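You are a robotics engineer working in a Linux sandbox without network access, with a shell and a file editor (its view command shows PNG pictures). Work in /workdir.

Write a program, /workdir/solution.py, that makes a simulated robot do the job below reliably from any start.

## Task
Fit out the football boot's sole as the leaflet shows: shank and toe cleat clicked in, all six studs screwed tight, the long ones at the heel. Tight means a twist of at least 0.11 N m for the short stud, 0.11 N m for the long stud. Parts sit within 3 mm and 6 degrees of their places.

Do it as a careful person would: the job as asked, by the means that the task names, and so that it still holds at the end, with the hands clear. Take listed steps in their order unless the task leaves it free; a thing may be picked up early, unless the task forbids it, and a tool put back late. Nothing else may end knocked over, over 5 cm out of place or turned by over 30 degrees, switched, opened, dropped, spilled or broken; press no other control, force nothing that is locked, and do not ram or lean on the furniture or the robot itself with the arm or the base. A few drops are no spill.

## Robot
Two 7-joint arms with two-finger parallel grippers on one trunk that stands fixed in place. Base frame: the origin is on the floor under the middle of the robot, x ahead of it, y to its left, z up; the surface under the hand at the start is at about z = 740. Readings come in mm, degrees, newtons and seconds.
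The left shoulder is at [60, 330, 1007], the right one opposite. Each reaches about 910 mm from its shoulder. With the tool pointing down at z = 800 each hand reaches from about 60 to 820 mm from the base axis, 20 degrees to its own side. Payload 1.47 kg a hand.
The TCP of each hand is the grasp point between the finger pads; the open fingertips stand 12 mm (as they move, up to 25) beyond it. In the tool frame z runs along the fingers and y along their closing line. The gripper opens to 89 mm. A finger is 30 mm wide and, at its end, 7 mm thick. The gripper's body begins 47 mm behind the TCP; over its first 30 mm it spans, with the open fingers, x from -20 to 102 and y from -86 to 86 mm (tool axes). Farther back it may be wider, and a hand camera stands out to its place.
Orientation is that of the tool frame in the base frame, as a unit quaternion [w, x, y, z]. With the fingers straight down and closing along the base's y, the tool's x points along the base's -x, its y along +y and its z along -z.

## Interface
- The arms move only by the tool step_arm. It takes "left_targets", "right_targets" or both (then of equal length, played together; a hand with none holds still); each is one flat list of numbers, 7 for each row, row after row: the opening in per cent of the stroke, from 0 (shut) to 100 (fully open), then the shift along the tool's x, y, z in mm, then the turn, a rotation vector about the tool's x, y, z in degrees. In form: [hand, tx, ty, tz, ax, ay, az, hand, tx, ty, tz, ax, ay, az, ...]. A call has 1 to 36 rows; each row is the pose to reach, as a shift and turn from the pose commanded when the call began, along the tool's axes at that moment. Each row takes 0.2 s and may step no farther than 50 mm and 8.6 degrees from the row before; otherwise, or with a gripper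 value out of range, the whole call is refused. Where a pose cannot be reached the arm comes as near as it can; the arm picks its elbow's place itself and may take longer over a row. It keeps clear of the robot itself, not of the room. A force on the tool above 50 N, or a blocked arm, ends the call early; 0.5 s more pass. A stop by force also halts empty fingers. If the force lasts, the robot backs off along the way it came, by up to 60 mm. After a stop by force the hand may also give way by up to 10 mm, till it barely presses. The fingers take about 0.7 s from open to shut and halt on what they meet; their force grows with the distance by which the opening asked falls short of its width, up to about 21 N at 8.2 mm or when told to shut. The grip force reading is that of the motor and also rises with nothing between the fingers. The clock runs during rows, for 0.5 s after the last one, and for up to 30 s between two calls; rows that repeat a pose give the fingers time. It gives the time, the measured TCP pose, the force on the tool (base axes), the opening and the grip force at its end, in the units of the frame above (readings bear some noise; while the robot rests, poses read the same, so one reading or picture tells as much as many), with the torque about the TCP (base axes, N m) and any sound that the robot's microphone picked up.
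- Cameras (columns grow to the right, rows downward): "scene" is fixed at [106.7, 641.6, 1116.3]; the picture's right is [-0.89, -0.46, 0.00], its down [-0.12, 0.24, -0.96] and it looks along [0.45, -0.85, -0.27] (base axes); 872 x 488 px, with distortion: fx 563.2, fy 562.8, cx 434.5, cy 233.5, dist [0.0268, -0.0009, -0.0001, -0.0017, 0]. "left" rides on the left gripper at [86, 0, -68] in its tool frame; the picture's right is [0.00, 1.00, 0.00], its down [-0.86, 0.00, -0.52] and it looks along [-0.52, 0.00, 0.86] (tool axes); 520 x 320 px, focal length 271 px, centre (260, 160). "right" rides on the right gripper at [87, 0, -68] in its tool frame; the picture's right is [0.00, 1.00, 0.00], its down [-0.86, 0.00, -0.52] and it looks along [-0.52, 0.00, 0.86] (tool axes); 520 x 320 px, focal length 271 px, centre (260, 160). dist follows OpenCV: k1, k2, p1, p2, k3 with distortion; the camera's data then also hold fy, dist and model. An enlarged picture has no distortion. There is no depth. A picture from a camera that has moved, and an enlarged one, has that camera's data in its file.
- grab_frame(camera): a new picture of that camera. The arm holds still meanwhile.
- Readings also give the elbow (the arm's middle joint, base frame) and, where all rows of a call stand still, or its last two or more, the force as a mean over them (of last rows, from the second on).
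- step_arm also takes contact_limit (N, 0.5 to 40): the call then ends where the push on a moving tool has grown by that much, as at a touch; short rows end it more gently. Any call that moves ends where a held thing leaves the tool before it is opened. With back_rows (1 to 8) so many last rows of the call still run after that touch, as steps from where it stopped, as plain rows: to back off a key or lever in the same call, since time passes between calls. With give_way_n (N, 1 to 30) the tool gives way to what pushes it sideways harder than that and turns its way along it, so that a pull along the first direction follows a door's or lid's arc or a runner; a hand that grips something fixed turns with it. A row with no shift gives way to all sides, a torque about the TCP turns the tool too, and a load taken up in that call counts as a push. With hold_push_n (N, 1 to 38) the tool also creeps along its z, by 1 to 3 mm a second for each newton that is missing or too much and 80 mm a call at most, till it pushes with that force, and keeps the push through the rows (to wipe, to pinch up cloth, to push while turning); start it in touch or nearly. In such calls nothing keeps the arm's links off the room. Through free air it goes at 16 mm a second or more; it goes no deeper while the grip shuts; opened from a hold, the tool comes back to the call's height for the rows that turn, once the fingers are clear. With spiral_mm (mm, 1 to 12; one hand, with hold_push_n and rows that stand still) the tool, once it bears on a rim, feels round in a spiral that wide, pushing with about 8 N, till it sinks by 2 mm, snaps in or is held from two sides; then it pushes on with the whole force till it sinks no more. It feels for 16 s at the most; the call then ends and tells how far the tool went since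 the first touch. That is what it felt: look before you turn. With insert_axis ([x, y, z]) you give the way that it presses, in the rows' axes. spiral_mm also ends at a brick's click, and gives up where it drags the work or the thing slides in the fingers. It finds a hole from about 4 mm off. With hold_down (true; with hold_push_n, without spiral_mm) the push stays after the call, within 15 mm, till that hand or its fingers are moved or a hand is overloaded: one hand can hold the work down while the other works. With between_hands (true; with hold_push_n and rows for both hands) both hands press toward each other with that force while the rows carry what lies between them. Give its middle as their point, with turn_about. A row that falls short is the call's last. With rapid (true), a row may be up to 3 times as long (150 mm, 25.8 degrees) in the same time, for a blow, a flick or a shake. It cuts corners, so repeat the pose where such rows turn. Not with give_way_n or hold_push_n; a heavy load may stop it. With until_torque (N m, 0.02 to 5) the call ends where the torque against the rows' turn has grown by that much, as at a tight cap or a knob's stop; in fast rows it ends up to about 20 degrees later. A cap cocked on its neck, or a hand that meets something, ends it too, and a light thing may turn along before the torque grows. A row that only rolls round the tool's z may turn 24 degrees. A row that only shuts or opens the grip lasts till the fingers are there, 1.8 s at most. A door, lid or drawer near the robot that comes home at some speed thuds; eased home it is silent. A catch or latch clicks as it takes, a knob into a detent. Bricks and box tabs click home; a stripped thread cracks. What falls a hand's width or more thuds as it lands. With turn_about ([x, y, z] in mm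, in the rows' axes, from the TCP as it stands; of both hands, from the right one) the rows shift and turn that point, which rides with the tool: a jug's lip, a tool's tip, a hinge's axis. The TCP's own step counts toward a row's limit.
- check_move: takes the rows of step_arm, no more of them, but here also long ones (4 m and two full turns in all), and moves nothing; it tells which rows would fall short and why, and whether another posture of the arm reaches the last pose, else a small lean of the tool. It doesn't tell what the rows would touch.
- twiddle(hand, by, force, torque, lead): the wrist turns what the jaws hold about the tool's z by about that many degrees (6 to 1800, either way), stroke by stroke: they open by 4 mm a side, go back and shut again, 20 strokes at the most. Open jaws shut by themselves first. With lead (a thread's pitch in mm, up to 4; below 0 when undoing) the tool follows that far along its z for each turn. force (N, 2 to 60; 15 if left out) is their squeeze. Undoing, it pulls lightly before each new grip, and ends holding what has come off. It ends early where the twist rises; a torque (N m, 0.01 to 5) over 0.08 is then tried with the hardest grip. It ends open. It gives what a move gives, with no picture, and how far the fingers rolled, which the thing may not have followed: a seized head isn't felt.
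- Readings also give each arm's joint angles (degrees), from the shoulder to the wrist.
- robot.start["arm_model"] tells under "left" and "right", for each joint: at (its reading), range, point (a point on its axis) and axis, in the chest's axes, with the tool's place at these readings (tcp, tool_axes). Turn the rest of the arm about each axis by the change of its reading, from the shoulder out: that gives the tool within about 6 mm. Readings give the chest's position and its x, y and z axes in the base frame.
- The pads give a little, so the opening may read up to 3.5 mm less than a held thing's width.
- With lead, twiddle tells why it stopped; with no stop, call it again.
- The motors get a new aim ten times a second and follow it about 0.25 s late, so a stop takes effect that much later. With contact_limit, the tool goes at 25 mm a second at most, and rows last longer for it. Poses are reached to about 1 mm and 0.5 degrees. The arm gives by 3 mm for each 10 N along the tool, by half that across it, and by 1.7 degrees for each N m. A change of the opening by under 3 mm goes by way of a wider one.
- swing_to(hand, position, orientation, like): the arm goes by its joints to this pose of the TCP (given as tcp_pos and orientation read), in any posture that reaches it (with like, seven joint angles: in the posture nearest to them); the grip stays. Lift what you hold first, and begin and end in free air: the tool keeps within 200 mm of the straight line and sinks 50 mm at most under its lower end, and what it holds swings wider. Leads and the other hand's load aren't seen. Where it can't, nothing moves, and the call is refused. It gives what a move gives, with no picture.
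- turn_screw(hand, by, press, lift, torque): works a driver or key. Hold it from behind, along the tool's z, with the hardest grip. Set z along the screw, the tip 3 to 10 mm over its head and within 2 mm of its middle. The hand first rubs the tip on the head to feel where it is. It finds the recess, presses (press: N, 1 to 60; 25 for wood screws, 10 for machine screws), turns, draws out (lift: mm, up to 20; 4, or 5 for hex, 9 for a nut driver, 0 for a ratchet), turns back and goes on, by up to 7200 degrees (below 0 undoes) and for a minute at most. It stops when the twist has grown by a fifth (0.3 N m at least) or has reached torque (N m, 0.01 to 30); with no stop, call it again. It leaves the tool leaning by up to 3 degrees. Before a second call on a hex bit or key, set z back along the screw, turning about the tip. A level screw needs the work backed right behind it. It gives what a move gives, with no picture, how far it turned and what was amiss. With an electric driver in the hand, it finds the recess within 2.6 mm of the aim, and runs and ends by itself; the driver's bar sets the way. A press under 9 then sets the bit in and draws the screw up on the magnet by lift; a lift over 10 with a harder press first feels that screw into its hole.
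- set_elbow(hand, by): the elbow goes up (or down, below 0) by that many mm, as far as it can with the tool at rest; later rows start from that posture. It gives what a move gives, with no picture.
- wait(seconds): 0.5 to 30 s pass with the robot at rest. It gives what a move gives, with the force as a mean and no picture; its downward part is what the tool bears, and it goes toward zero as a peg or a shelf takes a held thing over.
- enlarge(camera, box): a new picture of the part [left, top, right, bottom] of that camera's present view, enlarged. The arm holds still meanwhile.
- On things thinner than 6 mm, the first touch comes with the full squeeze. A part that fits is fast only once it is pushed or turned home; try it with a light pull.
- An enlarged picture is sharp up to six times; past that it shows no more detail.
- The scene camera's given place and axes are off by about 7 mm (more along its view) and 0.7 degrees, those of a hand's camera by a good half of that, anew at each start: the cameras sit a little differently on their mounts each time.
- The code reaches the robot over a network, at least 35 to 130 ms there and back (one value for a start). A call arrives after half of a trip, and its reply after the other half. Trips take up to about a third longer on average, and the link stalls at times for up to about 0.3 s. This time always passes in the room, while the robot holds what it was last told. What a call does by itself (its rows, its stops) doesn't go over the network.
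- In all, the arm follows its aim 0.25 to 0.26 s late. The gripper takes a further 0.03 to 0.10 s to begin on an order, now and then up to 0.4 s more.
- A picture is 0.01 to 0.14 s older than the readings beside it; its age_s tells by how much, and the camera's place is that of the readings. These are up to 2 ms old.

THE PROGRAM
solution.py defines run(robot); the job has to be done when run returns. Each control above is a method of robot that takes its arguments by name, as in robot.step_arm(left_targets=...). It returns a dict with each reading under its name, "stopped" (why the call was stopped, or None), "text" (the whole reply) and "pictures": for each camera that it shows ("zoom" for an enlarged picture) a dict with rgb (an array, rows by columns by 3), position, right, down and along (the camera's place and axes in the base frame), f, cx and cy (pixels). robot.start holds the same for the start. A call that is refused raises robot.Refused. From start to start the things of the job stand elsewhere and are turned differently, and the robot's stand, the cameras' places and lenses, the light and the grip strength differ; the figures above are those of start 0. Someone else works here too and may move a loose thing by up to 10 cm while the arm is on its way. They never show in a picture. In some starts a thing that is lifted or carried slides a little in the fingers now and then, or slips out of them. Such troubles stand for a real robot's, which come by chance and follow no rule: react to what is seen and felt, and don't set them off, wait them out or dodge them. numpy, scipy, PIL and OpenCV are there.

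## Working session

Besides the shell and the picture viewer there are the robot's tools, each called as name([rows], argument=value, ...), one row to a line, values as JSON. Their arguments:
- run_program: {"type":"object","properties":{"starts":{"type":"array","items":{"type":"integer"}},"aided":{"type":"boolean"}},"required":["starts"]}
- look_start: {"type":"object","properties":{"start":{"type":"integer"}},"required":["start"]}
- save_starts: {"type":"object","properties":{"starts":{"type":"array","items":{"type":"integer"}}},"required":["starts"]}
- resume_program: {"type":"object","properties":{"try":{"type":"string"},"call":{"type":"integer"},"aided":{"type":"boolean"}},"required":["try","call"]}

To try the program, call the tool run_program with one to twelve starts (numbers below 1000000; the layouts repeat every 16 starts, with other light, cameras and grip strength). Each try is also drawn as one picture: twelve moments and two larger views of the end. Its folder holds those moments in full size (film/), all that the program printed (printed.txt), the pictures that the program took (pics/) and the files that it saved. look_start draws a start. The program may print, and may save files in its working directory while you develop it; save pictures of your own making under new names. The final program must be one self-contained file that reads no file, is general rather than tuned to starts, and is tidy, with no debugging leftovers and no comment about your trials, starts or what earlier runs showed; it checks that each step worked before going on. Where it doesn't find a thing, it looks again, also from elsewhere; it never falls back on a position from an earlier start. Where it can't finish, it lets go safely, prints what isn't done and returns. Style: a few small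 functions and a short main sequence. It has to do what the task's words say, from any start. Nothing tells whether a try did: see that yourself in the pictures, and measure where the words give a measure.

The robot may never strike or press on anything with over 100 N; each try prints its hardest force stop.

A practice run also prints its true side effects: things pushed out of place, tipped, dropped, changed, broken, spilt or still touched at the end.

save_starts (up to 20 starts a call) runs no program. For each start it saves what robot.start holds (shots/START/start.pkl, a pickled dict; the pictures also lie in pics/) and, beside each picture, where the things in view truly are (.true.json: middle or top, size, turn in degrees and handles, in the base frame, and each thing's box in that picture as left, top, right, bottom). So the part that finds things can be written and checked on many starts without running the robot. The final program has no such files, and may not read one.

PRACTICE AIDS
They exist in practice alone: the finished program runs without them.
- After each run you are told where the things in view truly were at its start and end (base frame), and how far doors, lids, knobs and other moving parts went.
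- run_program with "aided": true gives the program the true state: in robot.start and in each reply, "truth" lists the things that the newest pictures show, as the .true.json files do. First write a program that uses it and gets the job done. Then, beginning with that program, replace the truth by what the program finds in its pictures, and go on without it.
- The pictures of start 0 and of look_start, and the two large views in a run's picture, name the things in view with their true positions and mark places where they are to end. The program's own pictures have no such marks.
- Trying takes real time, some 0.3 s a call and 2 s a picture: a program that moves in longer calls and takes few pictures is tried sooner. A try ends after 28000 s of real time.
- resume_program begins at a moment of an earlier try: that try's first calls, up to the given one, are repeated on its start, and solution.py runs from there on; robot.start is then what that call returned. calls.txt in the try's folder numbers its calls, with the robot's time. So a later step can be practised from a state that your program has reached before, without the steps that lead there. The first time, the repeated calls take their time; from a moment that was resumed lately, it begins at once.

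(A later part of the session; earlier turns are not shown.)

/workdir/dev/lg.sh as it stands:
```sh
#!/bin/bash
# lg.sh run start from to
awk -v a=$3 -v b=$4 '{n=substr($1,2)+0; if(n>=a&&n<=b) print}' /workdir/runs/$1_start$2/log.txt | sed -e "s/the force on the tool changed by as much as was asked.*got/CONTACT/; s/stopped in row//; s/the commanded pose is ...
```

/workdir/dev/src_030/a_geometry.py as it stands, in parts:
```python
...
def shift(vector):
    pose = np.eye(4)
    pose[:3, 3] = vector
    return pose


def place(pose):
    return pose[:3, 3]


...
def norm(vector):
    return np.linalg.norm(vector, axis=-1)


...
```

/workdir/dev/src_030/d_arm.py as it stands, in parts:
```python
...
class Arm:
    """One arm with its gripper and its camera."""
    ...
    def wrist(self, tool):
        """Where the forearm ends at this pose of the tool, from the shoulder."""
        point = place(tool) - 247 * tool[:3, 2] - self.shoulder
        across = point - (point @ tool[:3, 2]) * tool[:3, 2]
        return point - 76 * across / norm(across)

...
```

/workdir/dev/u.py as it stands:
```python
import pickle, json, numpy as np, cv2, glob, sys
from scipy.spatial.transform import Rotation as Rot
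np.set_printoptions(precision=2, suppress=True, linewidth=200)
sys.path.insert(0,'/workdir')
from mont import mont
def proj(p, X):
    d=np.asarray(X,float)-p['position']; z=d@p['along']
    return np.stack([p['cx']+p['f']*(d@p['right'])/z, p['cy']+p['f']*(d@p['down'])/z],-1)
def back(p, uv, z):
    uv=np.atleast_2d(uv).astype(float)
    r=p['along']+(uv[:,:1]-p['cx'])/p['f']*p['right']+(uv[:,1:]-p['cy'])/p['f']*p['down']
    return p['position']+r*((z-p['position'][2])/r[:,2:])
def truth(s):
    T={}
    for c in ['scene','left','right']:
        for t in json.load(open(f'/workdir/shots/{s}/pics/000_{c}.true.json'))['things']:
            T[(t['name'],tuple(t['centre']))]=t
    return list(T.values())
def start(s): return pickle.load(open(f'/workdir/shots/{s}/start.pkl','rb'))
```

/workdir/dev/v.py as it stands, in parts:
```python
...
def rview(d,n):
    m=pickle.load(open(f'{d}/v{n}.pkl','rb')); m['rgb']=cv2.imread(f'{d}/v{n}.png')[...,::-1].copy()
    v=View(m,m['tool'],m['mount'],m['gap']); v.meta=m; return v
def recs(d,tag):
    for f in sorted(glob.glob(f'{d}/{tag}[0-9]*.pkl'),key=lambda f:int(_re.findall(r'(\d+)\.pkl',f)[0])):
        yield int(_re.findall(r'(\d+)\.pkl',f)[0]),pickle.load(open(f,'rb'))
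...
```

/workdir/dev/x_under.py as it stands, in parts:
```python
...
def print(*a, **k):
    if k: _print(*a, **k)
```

```bash
cd /workdir; S='s/ F \[[^]]*\]//; s/ roll \[[^]]*\]->\[[^]]*\]//'; n=$(grep -m3 "not where" runs/030_start211/log.txt | tail -1 | sed 's/^\[\([0-9]*\).*/\1/'); dev/lg.sh 030 211 $((n-22)) $n 190 | sed "$S" | grep -v "on sole"; n=$(grep -m3 "rail is not where" runs/030_start213/log.txt | tail -1 | sed 's/^\[\([0-9]*\).*/\1/'); dev/lg.sh 030 213 $((n-22)) $n 190 | sed "$S" | grep -v "on sole"; grep -B3 "carry FAILED: the right arm was stopped" runs/030_start211/log.txt | grep -v FAILED | sed 's/  */ /g' | cut -c1-220 | head -4
cd dev; cat > t69.py <<'P'
from v import *
for d,n,sg in (('212',444,-1),('217',None,-1),('218',None,1)):
    d='/workdir/runs/030_start'+d
    if n is None:
        k=[int(l[1:].split()[0]) for l in open(d+'/log.txt') if 'would meet' in l][0]; n=max(m for m,r in recs(d,'id') if m<k)
    T=rview(d,n).tool; a=Arm.__new__(Arm); a.shoulder=np.array([60,330*sg,1007])
    stuck={'212':[319,46,923],'217':[372,152,919],'218':[168,62,907]}[d[-3:]]
    for t in (T,shift(stuck-place(T))@T):
        w=a.wrist(t)+a.shoulder; print(d[-3:],place(t).round(),w.round(),norm((w-[60,-330*sg,0])[:2]).round(),norm(w[:2]).round())
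P
python3 t69.py
```

```text
[654 1434s] identify [ 467.7 -111.3 748. ] -> shank 0.48/0 [ 491.3 -107.2 747.8] y-180 t90 3s
[654 1434s] hunt True
[654 1434s] plan shank at [ 491.3 -107.2 747.8] y-180 t90 right cost 5.1 tilt 38->38 side -19 depth -6.1 w 0.0/0 to [ 524.5 -129.4 747.8] y-180 t90 14s
[657 1460s] identify ['shank'] [ 491.3 -107.2 747.8] -> none best 0.27 1s
[660 1466s] identify [ 491.3 -107.2 747.8] -> shank 0.57/1 [ 502.9 -108. 747.8] y-180 t90 2s
[660 1466s] plan shank at [ 502.9 -108. 747.8] y-180 t90 right cost 5.1 tilt 38->38 side -19 depth -6.1 w 0.0/0 to [ 536.2 -130.2 747.8] y-180 t90 14s
[663 1491s] identify ['shank'] [ 502.9 -108. 747.8] -> none best 0.31 1s
[666 1496s] identify ['shank'] [ 502.9 -108. 747.8] -> none best 0.63 2s
[668 1502s] identify ['shank'] [ 502.9 -108. 747.8] -> none best 0.58 2s
[671 1510s] identify ['shank'] [ 502.9 -108. 747.8] -> none best 0.51 3s
[671 1510s] approach FAILED: the shank is not where it was expected
[28 49s] boot [543.4 29.1 740.1] y0 t0 [(array([ 1.9, -0.2, 1.2]), array([ 0.2, 0.4, -0. ])), (array([-1.4, 1.6, 5.4]), array([ 0.1, 0.2, -0.4]))]
[33 57s] identify [617.2 162.6 748.1] -> forefoot rail 0.82/0 [624.3 191.7 744.6] y74 t0 | true [625, 193, 744] y74 t0 1s
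[34 57s] identify [583.3 294.6 748.1] -> heel bridge 0.76/0 [572.8 319. 744.6] y126 t0 | true [575, 320, 744] y-55 t0 1s
[35 57s] identify [680.5 282.3 748.1] -> shank 0.76/0 [676.6 300. 748.6] y118 t0 | true [678, 301, 746] y118 t0 2s
[36 57s] identify [ 421.2 -187.1 748.1] -> short stud 0.59/0 [ 415. -192.7 749.6] y54 t0 | true [415, -190, 750] y54 t0 1s
[37 57s] identify ['short stud', 'long stud'] [565.5 -26.7 881.1] -> none best 0.31 | true [539, -129, 760] y-56 t0 3s
[40 67s] identify [738.7 243.6 748.1] -> toe cleat 0.74/0 [730.5 254.9 749.1] y130 t0 | true [730, 254, 747] y-141 t0 0s
[41 67s] identify ['short stud', 'long stud'] [726.8 170.5 748.1] -> none best 0.27 | true [455, 4, 750] y133 t0 1s
[46 75s] identify [333.4 -17. 748.1] -> forefoot rail 0.82/0 [342.9 9.3 744.6] y76 t0 | true [342, 10, 744] y76 t0 1s
[47 75s] identify ['short stud', 'long stud'] [849.1 37.5 748.1] -> none best 0.35 | true [539, -129, 760] y-56 t0 1s
[48 75s] identify [ 381. -135.7 748.1] -> long stud 0.69/0 [ 378.6 -139.4 749.6] y12 t0 | true [377, -139, 752] y-168 t0 1s
[49 75s] identify [453.9 -4. 748.1] -> short stud 0.63/0 [455.7 4.2 749.6] y13 t0 | true [455, 4, 750] y133 t0 1s
[50 75s] identify [ 552.7 -142.2 748.1] -> short stud 0.60/0 [ 541.5 -128.7 759.6] y5 t0 | true [539, -129, 760] y-56 t0 3s
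[51 75s] identify [ 552.9 -191.4 748.1] -> short stud 0.66/0 [ 541.6 -174.9 759.6] y21 t0 | true [539, -175, 760] y-39 t0 3s
[52 75s] identify ['long stud'] [ 521.4 -105.1 748.1] -> none best 0.17 | true [377, -139, 752] y-168 t0 1s
[60 101s] identify ['long stud'] [ 451.5 -254.8 748.1] -> none best 0.48 | true [458, -251, 750] y-81 t38 1s
[61 101s] identify ['long stud'] [540.3 -35.7 881.1] -> none best 0.36 | true [377, -139, 752] y-168 t0 2s
[62 101s] identify ['long stud'] [ 547.3 -255.8 748.1] -> none best 0.25 | true [458, -251, 750] y-81 t38 2s
[65 109s] identify [ 462.9 -244.4 748.1] -> long stud 0.60/0 [ 460. -251.3 748.9] y-79 t39 | true [458, -251, 750] y-81 t38 1s
[67 112s] survey missing [] leaflet True
[67 112s] plan shank at [676.6 300. 748.6] y118 t0 left cost 1.4 tilt 0->0 side 0 depth 3.0 w 15.5/30 to [544.8 92.1 881.6] y90 t0 0s
[73 129s] identify [676.6 300. 748.6] -> shank 0.80/1 [677.8 301.2 748.6] y118 t0 | true [678, 301, 746] y118 t0 1s
[73 129s] plan shank at [677.8 301.2 748.6] y118 t0 left cost 0.9 tilt 0->0 side -0 depth 3.0 w 15.5/30 to [544.8 92.1 881.6] y90 t0 0s
[82 143s] picked gap 16.1 of 15.5
[89 162s] FORCED PLACE shank [ 47. 132. 35.3]
[95 172s] identify ['shank'] [544.8 92.1 881.6] -> none best 0.65 | true [602, 151, 753] y166 t20 2s
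[98 176s] identify [602.6 137.8 748.1] -> shank 0.71/0 [604. 150. 758.1] y165 t29 | true [602, 151, 753] y166 t20 1s
[98 176s] hunt True
[98 176s] plan shank at [604. 150. 758.1] y165 t29 left cost 13.3 tilt 26->22 side 9 depth -1.2 w 18.9/33 to [523.4 429.1 751.3] y-150 t29 11s
[101 196s] identify ['shank'] [604. 150. 758.1] -> none best 0.70 | true [602, 151, 753] y166 t20 1s
[104 200s] identify [604. 150. 758.1] -> shank 0.70/1 [601.7 151.5 748.6] y166 t0 | true [602, 151, 753] y166 t20 1s
[104 200s] plan shank at [601.7 151.5 748.6] y166 t0 left cost 5.9 tilt 44->44 side -16 depth -2.6 w 0.0/0 to [634.9 129.3 748.6] y166 t0 10s
[107 219s] identify [601.7 151.5 748.6] -> shank 0.72/2 [602.6 151.5 756.2] y-14 t21 | true [602, 151, 753] y166 t20 2s
[107 219s] plan shank at [602.6 151.5 756.2] y-14 t21 left cost 13.6 tilt 21->17 side 20 depth -0.4 w 26.5/41 to [523.4 429.1 750.8] y30 t21 12s
[111 243s] identify ['shank'] [602.6 151.5 756.2] -> none best 0.71 | true [602, 151, 753] y166 t20 2s
[114 248s] identify [602.6 151.5 756.2] -> shank 0.70/3 [599.4 151.9 748.6] y166 t0 | true [602, 151, 753] y166 t20 1s
[114 248s] plan shank at [599.4 151.9 748.6] y166 t0 left cost 5.9 tilt 44->44 side -16 depth -2.6 w 0.0/0 to [632.6 129.7 748.6] y166 t0 12s
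[117 268s] identify [599.4 151.9 748.6] -> shank 0.73/2 [602.3 151. 756. ] y-13 t21 | true [602, 151, 753] y166 t20 2s
[117 268s] plan shank at [602.3 151. 756. ] y-13 t21 left cost 14.7 tilt 25->16 side 13 depth -1.0 w 26.5/33 to [443.4 309.1 750.8] y30 t21 11s
[125 298s] left {'contact_limit': 4} [624.4, 143.7, 773.8] gap 32.9 [" 10 (left hand): CONTACT"]
[125 298s] pick_up FAILED: the fingers met something over the shank
[131 307s] identify ['shank'] [544.8 92.1 881.6] -> none best 0.67 | true [602, 151, 753] y166 t20 2s
[134 311s] identify [598. 137.7 748.1] -> shank 0.62/0 [601.7 150.7 748.6] y166 t0 | true [602, 151, 753] y166 t20 2s
[134 311s] hunt True
[134 311s] plan shank at [601.7 150.7 748.6] y166 t0 left cost 5.9 tilt 44->44 side -16 depth -2.6 w 0.0/0 to [634.9 128.5 748.6] y166 t0 13s
[137 334s] identify [601.7 150.7 748.6] -> shank 0.76/1 [602.6 151. 755.7] y-12 t20 | true [602, 151, 753] y166 t20 1s
[137 334s] plan shank at [602.6 151. 755.7] y-12 t20 left cost 5.0 tilt 37->37 side -19 depth -8.4 w 0.0/0 to [635.8 128.8 755.7] y-12 t20 20s
[141 363s] identify [602.6 151. 755.7] -> shank 0.78/2 [602.6 151.1 756. ] y-13 t21 | true [602, 151, 753] y166 t20 1s
[141 363s] plan shank at [602.6 151.1 756. ] y-13 t21 left cost 17.6 tilt 25->16 side 13 depth -1.0 w 26.6/34 to [523.4 429.1 750.8] y60 t21 13s
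[145 388s] identify ['shank'] [602.6 151.1 756. ] -> none best 0.74 | true [602, 151, 753] y166 t20 1s
[148 392s] identify [602.6 151.1 756. ] -> shank 0.70/3 [602.2 151. 748.6] y166 t0 | true [602, 151, 753] y166 t20 1s
[148 392s] plan shank at [602.2 151. 748.6] y166 t0 left cost 5.9 tilt 44->44 side -16 depth -2.6 w 0.0/0 to [635.4 128.8 748.6] y166 t0 15s
[151 417s] identify [602.2 151. 748.6] -> shank 0.72/2 [602.8 151.7 756.2] y-14 t21 | true [602, 151, 753] y166 t20 2s
[151 417s] plan shank at [602.8 151.7 756.2] y-14 t21 left cost 15.6 tilt 21->22 side 20 depth -1.3 w 17.5/24 to [523.4 429.1 750.8] y30 t21 12s
[161 450s] pick_up FAILED: the shank did not come up
[167 459s] identify ['shank'] [544.8 92.1 881.6] -> none best 0.64 | true [602, 151, 753] y166 t20 3s
[170 464s] identify [599.3 139.8 748.1] -> shank 0.60/0 [601.4 152. 748.6] y166 t0 | true [602, 151, 753] y166 t20 2s
[170 464s] hunt True
[170 464s] plan shank at [601.4 152. 748.6] y166 t0 left cost 5.9 tilt 44->44 side -16 depth -2.6 w 0.0/0 to [634.6 129.8 748.6] y166 t0 15s
[173 489s] identify [601.4 152. 748.6] -> shank 0.73/1 [603. 152. 756.] y-14 t21 | true [602, 151, 753] y166 t20 2s
[173 489s] plan shank at [603. 152. 756.] y-14 t21 left cost 17.6 tilt 26->16 side 9 depth -1.2 w 26.5/34 to [523.4 429.1 750.8] y60 t21 13s
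[177 514s] identify ['shank'] [603. 152. 756.] -> none best 0.71 | true [602, 151, 753] y166 t20 1s
[180 518s] identify [603. 152. 756.] -> shank 0.70/2 [599.3 152.4 748.6] y166 t0 | true [602, 151, 753] y166 t20 1s
[180 518s] plan shank at [599.3 152.4 748.6] y166 t0 left cost 5.9 tilt 44->44 side -16 depth -2.6 w 0.0/0 to [632.6 130.2 748.6] y166 t0 15s
[183 542s] identify [599.3 152.4 748.6] -> shank 0.75/2 [602.6 151.7 755.7] y-13 t20 | true [602, 151, 753] y166 t20 1s
[183 542s] plan shank at [602.6 151.7 755.7] y-13 t20 left cost 5.0 tilt 37->37 side -19 depth -8.4 w 0.0/0 to [635.9 129.4 755.7] y-13 t20 22s
[187 574s] identify [602.6 151.7 755.7] -> shank 0.78/3 [602.5 151.6 755.9] y-14 t20 | true [602, 151, 753] y166 t20 2s
[187 574s] plan shank at [602.5 151.6 755.9] y-14 t20 left cost 16.6 tilt 21->16 side 20 depth -0.4 w 26.6/41 to [523.4 429.1 750.8] y30 t20 13s
[2341 5448s] right step_arm {} [387.9, 368.7, 829.2] F [-0.2, -0.7, -0.5] gap 19.8 ['the right forearm leant on something, up to 16 N']
[2342 5449s] right step_arm {} [389.7, 368.9, 955.1] F [0.3, 1.5, 0.6] gap 19.8 ['the right forearm leant on something, up to 12 N']
[2344 5457s] right step_arm {'contact_limit': 20} [386.2, 371.4, 820.7] F [0.0, -0.4, -0.2] gap 19.8 ['the right forearm leant on something, up to 40 N', 'hardest press of base, trunk or arm so far: 31 N', 'stopped in ro
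--
212 [362.   4. 843.] [ 176.   89. 1001.] 268.0 197.0
212 [319.  46. 923.] [ 130.  131. 1077.] 210.0 185.0
217 [624. 258. 830.] [ 572.  203. 1077.] 527.0 607.0
217 [372. 152. 919.] [ 330.   88. 1166.] 363.0 342.0
218 [230.  75. 844.] [ 20.  12. 981.] 344.0 23.0
218 [168.  62. 907.] [ -44.   -1. 1040.] 346.0 44.0
```

```bash
cd /workdir/dev; ls; wc -l src/*.py; cat build.sh
```

```text
004_start0_cal.pkl
004_start8_cal.pkl
build.sh
dev_suffix.py
e1.py
e2.py
e20.py
e3.py
e4.py
e5.py
e6.py
h.py
lg.sh
lib0.py
lib1.py
mc0.pkl
mc8.pkl
o.png
o1.txt
o2.txt
o3.txt
sm.py
sol_017.py
sol_019.py
sol_020.py
solution_025.py
src
src_013
src_016
src_017
src_020
src_023
src_024
src_025
src_026
src_027
src_028
src_030
sub.py
t1.py
t10.py
t11.py
t12.py
t13.py
t14.py
t15.py
t16.py
t17.py
t18.py
t19.py
t2.py
t20.py
t21.py
t22.py
t23.py
t24.py
t25.py
t26.py
t27.py
t28.py
t29.py
t3.py
t30.py
t31.py
t32.py
t33.py
t34.py
t35.py
t4.py
t40.py
t41.py
t42.py
t43.py
t44.py
t45.py
t46.py
t5.py
t50.py
t51.py
t52.py
t53.py
t54.py
t55.py
t56.py
t57.py
t6.py
t60.py
t61.py
t62.py
t63.py
t64.py
t65.py
t66.py
t67.py
t68.py
t69.py
t7.py
t8.py
t80.py
t81.py
t82.py
t9.py
u.py
u1.pkl
u2.pkl
v.py
x1.py
x2.py
x3.py
x_drag.py
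x_drop.py
x_force.py
x_probe.py
x_under.py
  168 src/a_geometry.py
  118 src/b_models.py
  148 src/c_view.py
  219 src/d_arm.py
   82 src/e_boot.py
  225 src/f_bench.py
  185 src/g_plan.py
  287 src/h_hands.py
 1432 total
#!/bin/bash
# build.sh [dev [extra.py]]
cd /workdir/dev
python3 - "$@" <<'P'
import glob,sys
s='\n\n\n'.join(open(f).read().strip('\n') for f in sorted(glob.glob('src/*.py')))+'\n'
if len(sys.argv)>1: s+=open('dev_suffix.py').read()
for f in sys.argv[2:]: s+=open(f).read()
open('../solution.py','w').write(s); compile(s,'solution','exec'); print(len(s.split('\n')),'lines')
P
```

```bash
cd /workdir/dev; grep -n "def \|^class " src/*.py | head -200
```

```text
src/a_geometry.py:23:class Failed(Exception):
src/a_geometry.py:29:def turn(vector):
src/a_geometry.py:35:def shift(vector):
src/a_geometry.py:41:def place(pose):
src/a_geometry.py:45:def rotvec(pose):
src/a_geometry.py:49:def inverse(pose):
src/a_geometry.py:53:def apply(pose, points):
src/a_geometry.py:57:def nudged(pose, change):
src/a_geometry.py:62:def norm(vector):
src/a_geometry.py:66:def heading(vector):
src/a_geometry.py:70:def wrapped(angle):
src/a_geometry.py:74:def tilt_of(axis):
src/a_geometry.py:78:def near(pose, other, distance, angle):
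src/a_geometry.py:82:def pointing_down(yaw):
src/a_geometry.py:86:def lean_and_yaw(tool):
src/a_geometry.py:95:def ring(radius, z, half=(0, 0), sides=24):
src/a_geometry.py:102:def prism(radius, low, high, half=(0, 0), sides=24):
src/a_geometry.py:106:def box(x, y, z):
src/a_geometry.py:110:def faces(corners):
src/a_geometry.py:115:def column(corners, yaw=0):
src/a_geometry.py:121:def outside(planes, points):
src/a_geometry.py:126:def crosses(planes, points, eye):
src/a_geometry.py:135:def edge_samples(corners):
src/a_geometry.py:149:class Solid:
src/a_geometry.py:152:    def __init__(self, *pieces):
src/a_geometry.py:159:    def edges_seen_from(self, eye, covers=()):
src/b_models.py:3:class Kind:
src/b_models.py:9:    def __init__(self, name, colour, pieces, grip_height, tilts, safe_tilt, screws=False, clicks=False):
src/b_models.py:20:    def resting(self, spot, yaw, tilt):
src/b_models.py:26:def strap(spacing):
src/b_models.py:31:def insert(length, width, height, stripe):
src/b_models.py:37:def stud(height, base):
src/b_models.py:91:def fingertip(gap):
src/b_models.py:96:def fingers(gap):
src/b_models.py:104:def skin(boxes, step):
src/b_models.py:114:def gripper_skin(width, opening):
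src/c_view.py:7:class View:
src/c_view.py:10:    def __init__(self, picture, tool, mount, gap):
src/c_view.py:20:    def camera(self):
src/c_view.py:23:    def pixels(self, points):
src/c_view.py:27:    def on_level(self, pixels, z):
src/c_view.py:33:    def pixels_per_mm(self, point):
src/c_view.py:36:    def sample(self, image, points):
src/c_view.py:41:    def silhouette(self, bodies):
src/c_view.py:47:    def slopes(self):
src/c_view.py:52:    def edge_field(self, blur):
src/c_view.py:66:    def colours(self, table_tint):
src/c_view.py:76:    def knots(self, allowed, least):
src/c_view.py:85:def share(mask, size):
src/c_view.py:90:def smoothed(field, blur):
src/c_view.py:94:def visible_edges(solid, pose, view):
src/c_view.py:98:def template(edges, pose, view):
src/c_view.py:107:def search(solid, poses, view, offsets):
src/c_view.py:120:def refine(solid, pose, view, freedoms=ON_THE_LEVEL):
src/c_view.py:126:        def misfit(amounts):
src/c_view.py:137:def best_fit(solid, poses, view, offsets, freedoms=ON_THE_LEVEL):
src/c_view.py:143:def grid(span, across=X, along=Y):
src/d_arm.py:9:def backed(tool, height):
src/d_arm.py:15:def at_height(tool, z):
src/d_arm.py:19:class Arm:
src/d_arm.py:22:    def __init__(self, robot, side):
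src/d_arm.py:31:    def read(self, reply):
src/d_arm.py:41:    def call(self, control, **arguments):
src/d_arm.py:47:    def bearing(self, point):
src/d_arm.py:50:    def wrist(self, tool):
src/d_arm.py:56:    def forearm(self, tool):
src/d_arm.py:62:    def wrist_angles(self, tool):
src/d_arm.py:69:    def clears(self, bodies, tool):
src/d_arm.py:77:    def strain(self, tool):
src/d_arm.py:92:    def within_reach(self, tool):
src/d_arm.py:97:    def path_to(self, goal, step):
src/d_arm.py:110:    def follow(self, poses, **options):
src/d_arm.py:118:    def play(self, path, **options):
src/d_arm.py:131:    def go(self, goal, step=45):
src/d_arm.py:138:    def settle(self, goal):
src/d_arm.py:146:    def feel(self, goal, force, step):
src/d_arm.py:150:    def rise(self, height, step=45):
src/d_arm.py:154:    def travel(self, goal, opening):
src/d_arm.py:166:    def parked(self):
src/d_arm.py:169:    def park(self):
src/d_arm.py:181:    def grip(self, opening):
src/d_arm.py:185:    def holds_something(self):
src/d_arm.py:188:    def heard(self, sound):
src/d_arm.py:191:    def picture(self):
src/d_arm.py:194:    def close_up(self, points):
src/d_arm.py:204:    def close_up_round(self, point, radius):
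src/d_arm.py:207:    def aim(self, target, roll, distance, lean=0):
src/e_boot.py:3:def brass_spots(view, level):
src/e_boot.py:17:def match_posts(view):
src/e_boot.py:33:def find_boot(arms):
src/e_boot.py:43:def sightings_of_posts(arm, boot):
src/e_boot.py:60:def calibrate(arms, rough):
src/e_boot.py:65:    def boot_for(changes):
src/e_boot.py:68:    def misfits(changes):
src/f_bench.py:12:class Part:
src/f_bench.py:18:    def corners(self):
src/f_bench.py:22:    def tilt(self):
src/f_bench.py:26:class Bench:
src/f_bench.py:29:    def __init__(self, boot):
src/f_bench.py:38:    def level_under(self, point):
src/f_bench.py:41:    def levels_along(self, view, point, span):
src/f_bench.py:47:    def obstacles(self, part, overhangs=False):
src/f_bench.py:58:    def is_bare(self, points):
src/f_bench.py:62:    def has_ground(self, point):
src/f_bench.py:66:    def tried_before(self, grasp):
src/f_bench.py:70:    def missing(self):
src/f_bench.py:75:    def loose_ones(self, kind):
src/f_bench.py:78:    def note(self, part):
src/f_bench.py:81:    def find_leaflet(self):
src/f_bench.py:93:    def open_spots(self, arms, point):
src/f_bench.py:110:def colour_match(view, colours, part):
src/f_bench.py:125:def matches(kind, view, spot, span, on_sole):
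src/f_bench.py:127:    def leaning(poses, offsets):
src/f_bench.py:147:def identify(bench, arm, kinds, point, span, earlier=()):
src/f_bench.py:166:def scan(bench, arm, least=0.45):
src/f_bench.py:195:def viewpoints(bench, arms, pattern):
src/f_bench.py:204:def survey(bench, arms):
src/f_bench.py:212:def hunt(bench, arms, kind, last_seen):
src/g_plan.py:7:class Move:
src/g_plan.py:18:    def held(self):
src/g_plan.py:22:    def release(self):
src/g_plan.py:26:def room_round(planes, tool, points):
src/g_plan.py:31:def crowding(obstacles, tool, width, opening):
src/g_plan.py:41:def square_frames(part):
src/g_plan.py:49:def any_frames(part):
src/g_plan.py:59:def grasps(bench, arms, part, frames):
src/g_plan.py:75:def best_move(bench, arms, part, frames, targets, surcharge=lambda index: 0):
src/g_plan.py:97:def direct_move(bench, arms, part, goal):
src/g_plan.py:106:def relay_move(bench, arms, part, goal, frames, tilt, drop=0):
src/g_plan.py:113:    def cost_from_there(index):
src/g_plan.py:122:def raising_move(bench, arms, part, goal):
src/g_plan.py:130:def clearing_move(bench, arms, part, goal):
src/g_plan.py:135:def pressing_poses(part, way):
src/g_plan.py:146:def ways_out(bench, part):
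src/g_plan.py:151:    def rooms(bodies, way):
src/g_plan.py:160:def dragging_move(bench, arms, part, goal):
src/g_plan.py:164:    def clear(tool):
src/g_plan.py:168:    def cost(arm, tool):
src/g_plan.py:180:def planners_for(bench, part):
src/h_hands.py:6:def plan(bench, arms, kind, goal):
src/h_hands.py:17:def look_for(bench, arm, expected):
src/h_hands.py:30:def approach(bench, arms, kind, goal):
src/h_hands.py:44:def pick_up(bench, move):
src/h_hands.py:62:def carry(bench, move):
src/h_hands.py:68:    def lowest_clear(tool):
src/h_hands.py:83:def pose_in_hand(move):
src/h_hands.py:99:def lower(arm, tool, force):
src/h_hands.py:105:def let_go(arm):
src/h_hands.py:115:def put_down(arm, tool):
src/h_hands.py:120:def lay_aside(bench, move):
src/h_hands.py:126:def drag(bench, move):
src/h_hands.py:138:def put_in(bench, move):
src/h_hands.py:156:def on_the_sole(arm, kind, *places):
src/h_hands.py:166:def bring(bench, arms, kind, goal):
src/h_hands.py:182:def tighten(arms, stud, home):
src/h_hands.py:184:    def grasp_at(yaw, turned=0):
src/h_hands.py:212:def stand_back(arms):
src/h_hands.py:226:def already_there(bench, arms, kind, home, goal):
src/h_hands.py:240:def do_step(bench, arms, kind, spot, yaw):
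src/h_hands.py:262:def popped_out(bench, arms):
src/h_hands.py:275:def run(robot):
```

```bash
cd /workdir/dev; cat src/d_arm.py
```

```text
# ---------------------------------------------------------------- the arms

CRUISE = TABLE + 220
HOVER = 60
REACH = 649
GIVE = np.array([0.15, 0.15, 0.3])


def backed(tool, height):
    """The tool's pose raised by this height, at first without a shift along the line on which the fingers shut."""
    way = Z - tool[2, 1] * tool[:3, 1]
    return at_height(shift(way * min(height, HOVER) / way[2]) @ tool, tool[2, 3] + height)


def at_height(tool, z):
    return shift(Z * (z - tool[2, 3])) @ tool


class Arm:
    """One arm with its gripper and its camera."""

    def __init__(self, robot, side):
        self.robot, self.side, self.sign = robot, side, 1 if side == "left" else -1
        self.shoulder = np.array([60, 330 * self.sign, 1007])
        self.mount, self.table_tint, self.opening = CAMERA_MOUNT, None, STROKE
        self.parking = shift([486, 529 * self.sign, 1050]) @ pointing_down(205 * self.sign)
        self.other, self.last_grasp, self.missed = None, None, []
        self.clicked, self.pops = False, []
        self.read(robot.start)

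    def read(self, reply):
        """Takes in the readings and sounds, and tells why the call stopped, if it did."""
        self.reply, self.gap = reply, reply[f"{self.side}_finger_gap"]
        self.tool = self.aimed = shift(reply[f"{self.side}_tcp_pos"])
        self.tool[:3, :3] = Rotation.from_quat(np.roll(reply[f"{self.side}_orientation"], -1)).as_matrix()
        self.clicked = (self.clicked or self.heard("snap")) and not self.heard("pop")
        if self.heard("pop"):
            self.pops.append(place(self.tool))
        return reply["stopped"]

    def call(self, control, **arguments):
        try:
            return getattr(self.robot, control)(**arguments)
        except self.robot.Refused as refusal:
            raise Failed(f"{control} was refused: {refusal}") from refusal

    def bearing(self, point):
        return heading(point - self.shoulder)

    def wrist(self, tool):
        """Where the forearm ends at this pose of the tool, from the shoulder."""
        point = place(tool) - 247 * tool[:3, 2] - self.shoulder
        across = point - (point @ tool[:3, 2]) * tool[:3, 2]
        return point - 76 * across / norm(across)

    def forearm(self, tool):
        """About how the forearm's axes stand at this pose, with the elbow up. Its x points to the wrist."""
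        wrist = self.wrist(tool)
        droop = np.degrees(np.arccos(min((wrist @ wrist + 351 ** 2 - 298 ** 2) / (2 * 351 * norm(wrist)), 1))) + 13
        return (turn(Z * heading(wrist)) @ turn(Y * (tilt_of(wrist) - 90 + droop)))[:3, :3]

    def wrist_angles(self, tool):
        """About how the last three joints stand at this pose."""
        x, y, z = tool[:3, :3].T
        hand = self.forearm(tool).T @ np.array([z, -y, x]).T
        twist, roll = np.arctan2(-hand[1, 0], -hand[2, 0]), np.arctan2(-hand[0, 1], hand[0, 2])
        return np.degrees([twist, np.arccos(hand[0, 0]), roll])

    def clears(self, bodies, tool):
        """Whether the forearm, and the wrist's motor that stands out from it, keep off these bodies at this pose."""
        along, z = self.forearm(tool)[:, 0], tool[:3, 2]
        axle = np.cross(z, along) / norm(np.cross(z, along))
        wrist = place(tool) - 247 * z - 76 * np.cross(axle, z)
        points = [wrist, wrist + 70 * axle, wrist - 70 * axle, wrist - 100 * along, wrist - 200 * along]
        return all(outside(planes, np.array(points)).min() > 70 for planes in bodies)

    def strain(self, tool):
        """What it costs to hold this pose: more when stretched, folded, tilted, twisted or across; inf out of reach."""
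        poses = [backed(tool, rise) for rise in (0, HOVER, max(CRUISE - tool[2, 3], HOVER))]
        wrists = np.array([self.wrist(pose) for pose in poses])
        stretches, from_other = norm(wrists), norm((wrists[0] + self.shoulder - self.other.shoulder)[:2])
        if max(stretches[:2]) > REACH - 5 or min(stretches) < 150 or from_other < 290:
            return np.inf
        twists, bends, rolls = abs(np.array([self.wrist_angles(pose) for pose in poses[::2]])).T
        if twists.max() > 130 or bends.min() < 14 or rolls.max() > 160:
            return np.inf
        excess = [max(stretches) + 50 - REACH, 260 - min(stretches), twists.max() - 70, 28 - bends.min(),
                  rolls.max() - 100, rolls.max(), tilt_of(-tool[:3, 2]), -self.sign * tool[1, 3]]
        return ((np.maximum(excess, 0) / [15, 40, 25, 5, 25, 500, 15, 150]).sum()
                + 6 * sum(near(at_height(tool, pose[2, 3]), pose, 50, 15) for pose in self.missed))

    def within_reach(self, tool):
        """The pose, drawn in on the level if the arm would not reach it."""
        wrist = self.wrist(tool)
        return shift(-wrist * [1, 1, 0] * max(norm(wrist) + 5 - REACH, 0) * REACH / norm(wrist[:2]) ** 2) @ tool

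    def path_to(self, goal, step):
        """Poses on the straight way to the goal, turning the way that the wrist's range allows."""
        (lean, yaw), (last_lean, last_yaw) = lean_and_yaw(self.aimed), lean_and_yaw(goal)
        start, way, swing = place(self.aimed), place(goal) - place(self.aimed), wrapped(last_yaw - yaw)
        if abs(swing) > 20:
            twist, _, roll = self.wrist_angles(goal)
            joints = self.sign * np.array(self.reply[f"{self.side}_joint angles"])
            allowed = twist + roll - joints[4] - joints[6] + self.bearing(place(goal)) - self.bearing(start)
            swing = allowed + wrapped(swing - allowed)
        count = int(max(norm(way) / step, (abs(swing) + norm(last_lean - lean)) / 8)) + 1
        return [shift(start + way * part) @ turn(lean + (last_lean - lean) * part) @ pointing_down(yaw + swing * part)
                for part in np.arange(1, count + 1) / count]

    def follow(self, poses, **options):
        """Plays these poses as one call, and tells why it stopped, if it did."""
        rows = [[100 * self.opening / STROKE, *place(step), *rotvec(step)] for step in inverse(self.aimed) @ poses]
        stopped = self.read(self.call("step_arm", **{f"{self.side}_targets": np.ravel(rows).tolist()}, **options))
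        if not (stopped or "hold_push_n" in options) and near(self.tool, poses[-1], 6, 3):
            self.aimed = poses[-1]
        return stopped

    def play(self, path, **options):
        """Follows a path of any length, and tells whether the arm got to its end."""
        path = [self.within_reach(pose) for pose in path]
        for start in range(0, len(path), 20):
            leg = path[start:start + 20]
            if self.follow(leg + leg[-1:], **options):
                raise Failed(f"the {self.side} arm was stopped: {self.reply['stopped']}")
            if not near(self.tool, leg[-1], 6, 3):
                self.follow([self.aimed] * 4)
                self.aimed = self.tool
                break
        return near(self.tool, path[-1], 6, 3)

    def go(self, goal, step=45):
        """Goes straight to the goal. On the way down among the things it is slow, and stops at a touch."""
        care = {"contact_limit": 20} if goal[2, 3] < min(self.aimed[2, 3], CRUISE) - 15 else {}
        if not any(self.play(self.path_to(goal, step), **care) for _ in range(2)):
            self.missed.append(goal)
            raise Failed(f"the {self.side} arm fell short")

    def settle(self, goal):
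        """Goes to the goal, and takes the mean of a few arrivals' scatter out of the aim."""
        self.go(goal, 20)
        for count in (1.2, 2.2, 3.2):
            error = np.r_[place(self.tool) - place(goal), rotvec(self.tool @ inverse(goal))]
            self.aimed = nudged(goal, error / count)
            self.go(goal)

    def feel(self, goal, force, step):
        """Creeps towards the goal, and tells whether something stopped it."""
        return self.follow(self.path_to(goal, step) + [goal], contact_limit=force)

    def rise(self, height, step=45):
        if height > 2:
            self.go(backed(self.aimed, height), step)

    def travel(self, goal, opening):
        """Goes to the goal over the top of everything on the table, with the other arm out of the way."""
        if goal is not self.parking:
            self.other.park()
        far = not near(self.tool, goal, 20, 15)
        self.rise(far * (CRUISE - self.aimed[2, 3]))
        self.opening = min(opening, STROKE)
        if far and goal[2, 3] < CRUISE:
            self.go(at_height(goal, CRUISE))
        self.go(goal)

    @property
    def parked(self):
        return near(self.tool, self.parking, 20, 15)

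    def park(self):
        """Takes the arm aside, into a posture with all joints far from their ends."""
        if self.parked:
            return
        with suppress(Failed):
            self.travel(self.parking, self.opening)
        if self.tool[2, 3] > CRUISE - 25:
            orientation = np.roll(Rotation.from_matrix(self.parking[:3, :3]).as_quat(), 1)
            with suppress(Failed):
                self.read(self.call("swing_to", hand=self.side, position=place(self.parking).tolist(),
                                    orientation=orientation.tolist(), like=[-25, 0, 0, 100, 0, 80, 0]))

    def grip(self, opening):
        self.opening = min(opening, STROKE)
        self.follow([self.aimed] * 3)

    def holds_something(self):
        return self.opening == 0 and self.gap > 4

    def heard(self, sound):
        return bool(re.search(f"heard:.*{sound}", self.reply["text"]))

    def picture(self):
        return View(self.call("grab_frame", camera=self.side)["pictures"][self.side], self.tool, self.mount, self.gap)

    def close_up(self, points):
        """An enlarged picture of the room that these points span."""
        wide = View(self.robot.start["pictures"][self.side], self.tool, self.mount, self.gap)
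        pixels = np.clip(wide.pixels(points), 0, wide.rgb.shape[1::-1])
        if np.ptp(pixels, axis=0).min() < 12:
            raise Failed("the place is out of the camera's view")
        edges = [round(float(edge)) for edge in (*pixels.min(0), *pixels.max(0))]
        reply = self.call("enlarge", camera=self.side, box=edges)
        return View(reply["pictures"]["zoom"], self.tool, self.mount, self.gap)

    def close_up_round(self, point, radius):
        return self.close_up(point + ring(max(radius, 30), 0) @ (self.tool @ self.mount)[:3, :3].T)

    def aim(self, target, roll, distance, lean=0):
        """Brings the camera to this distance from the target, leaning outwards as far as it must to get there."""
        bearing = self.bearing(target)
        sight = place(CAMERA_MOUNT) + distance * apply(turn(Y * -27), Z)
        for angle in range(lean, 45, 4):
            tool = turn(Z * bearing) @ turn(Y * -angle) @ pointing_down(180 + self.sign * roll)
            tool = shift(target - apply(tool, sight)) @ tool
            tool[2, 3] = max(tool[2, 3], CRUISE)
            if 170 < norm(self.wrist(tool)) < REACH - 20:
                return self.travel(tool, STROKE)
        raise Failed("that view is out of reach")
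```

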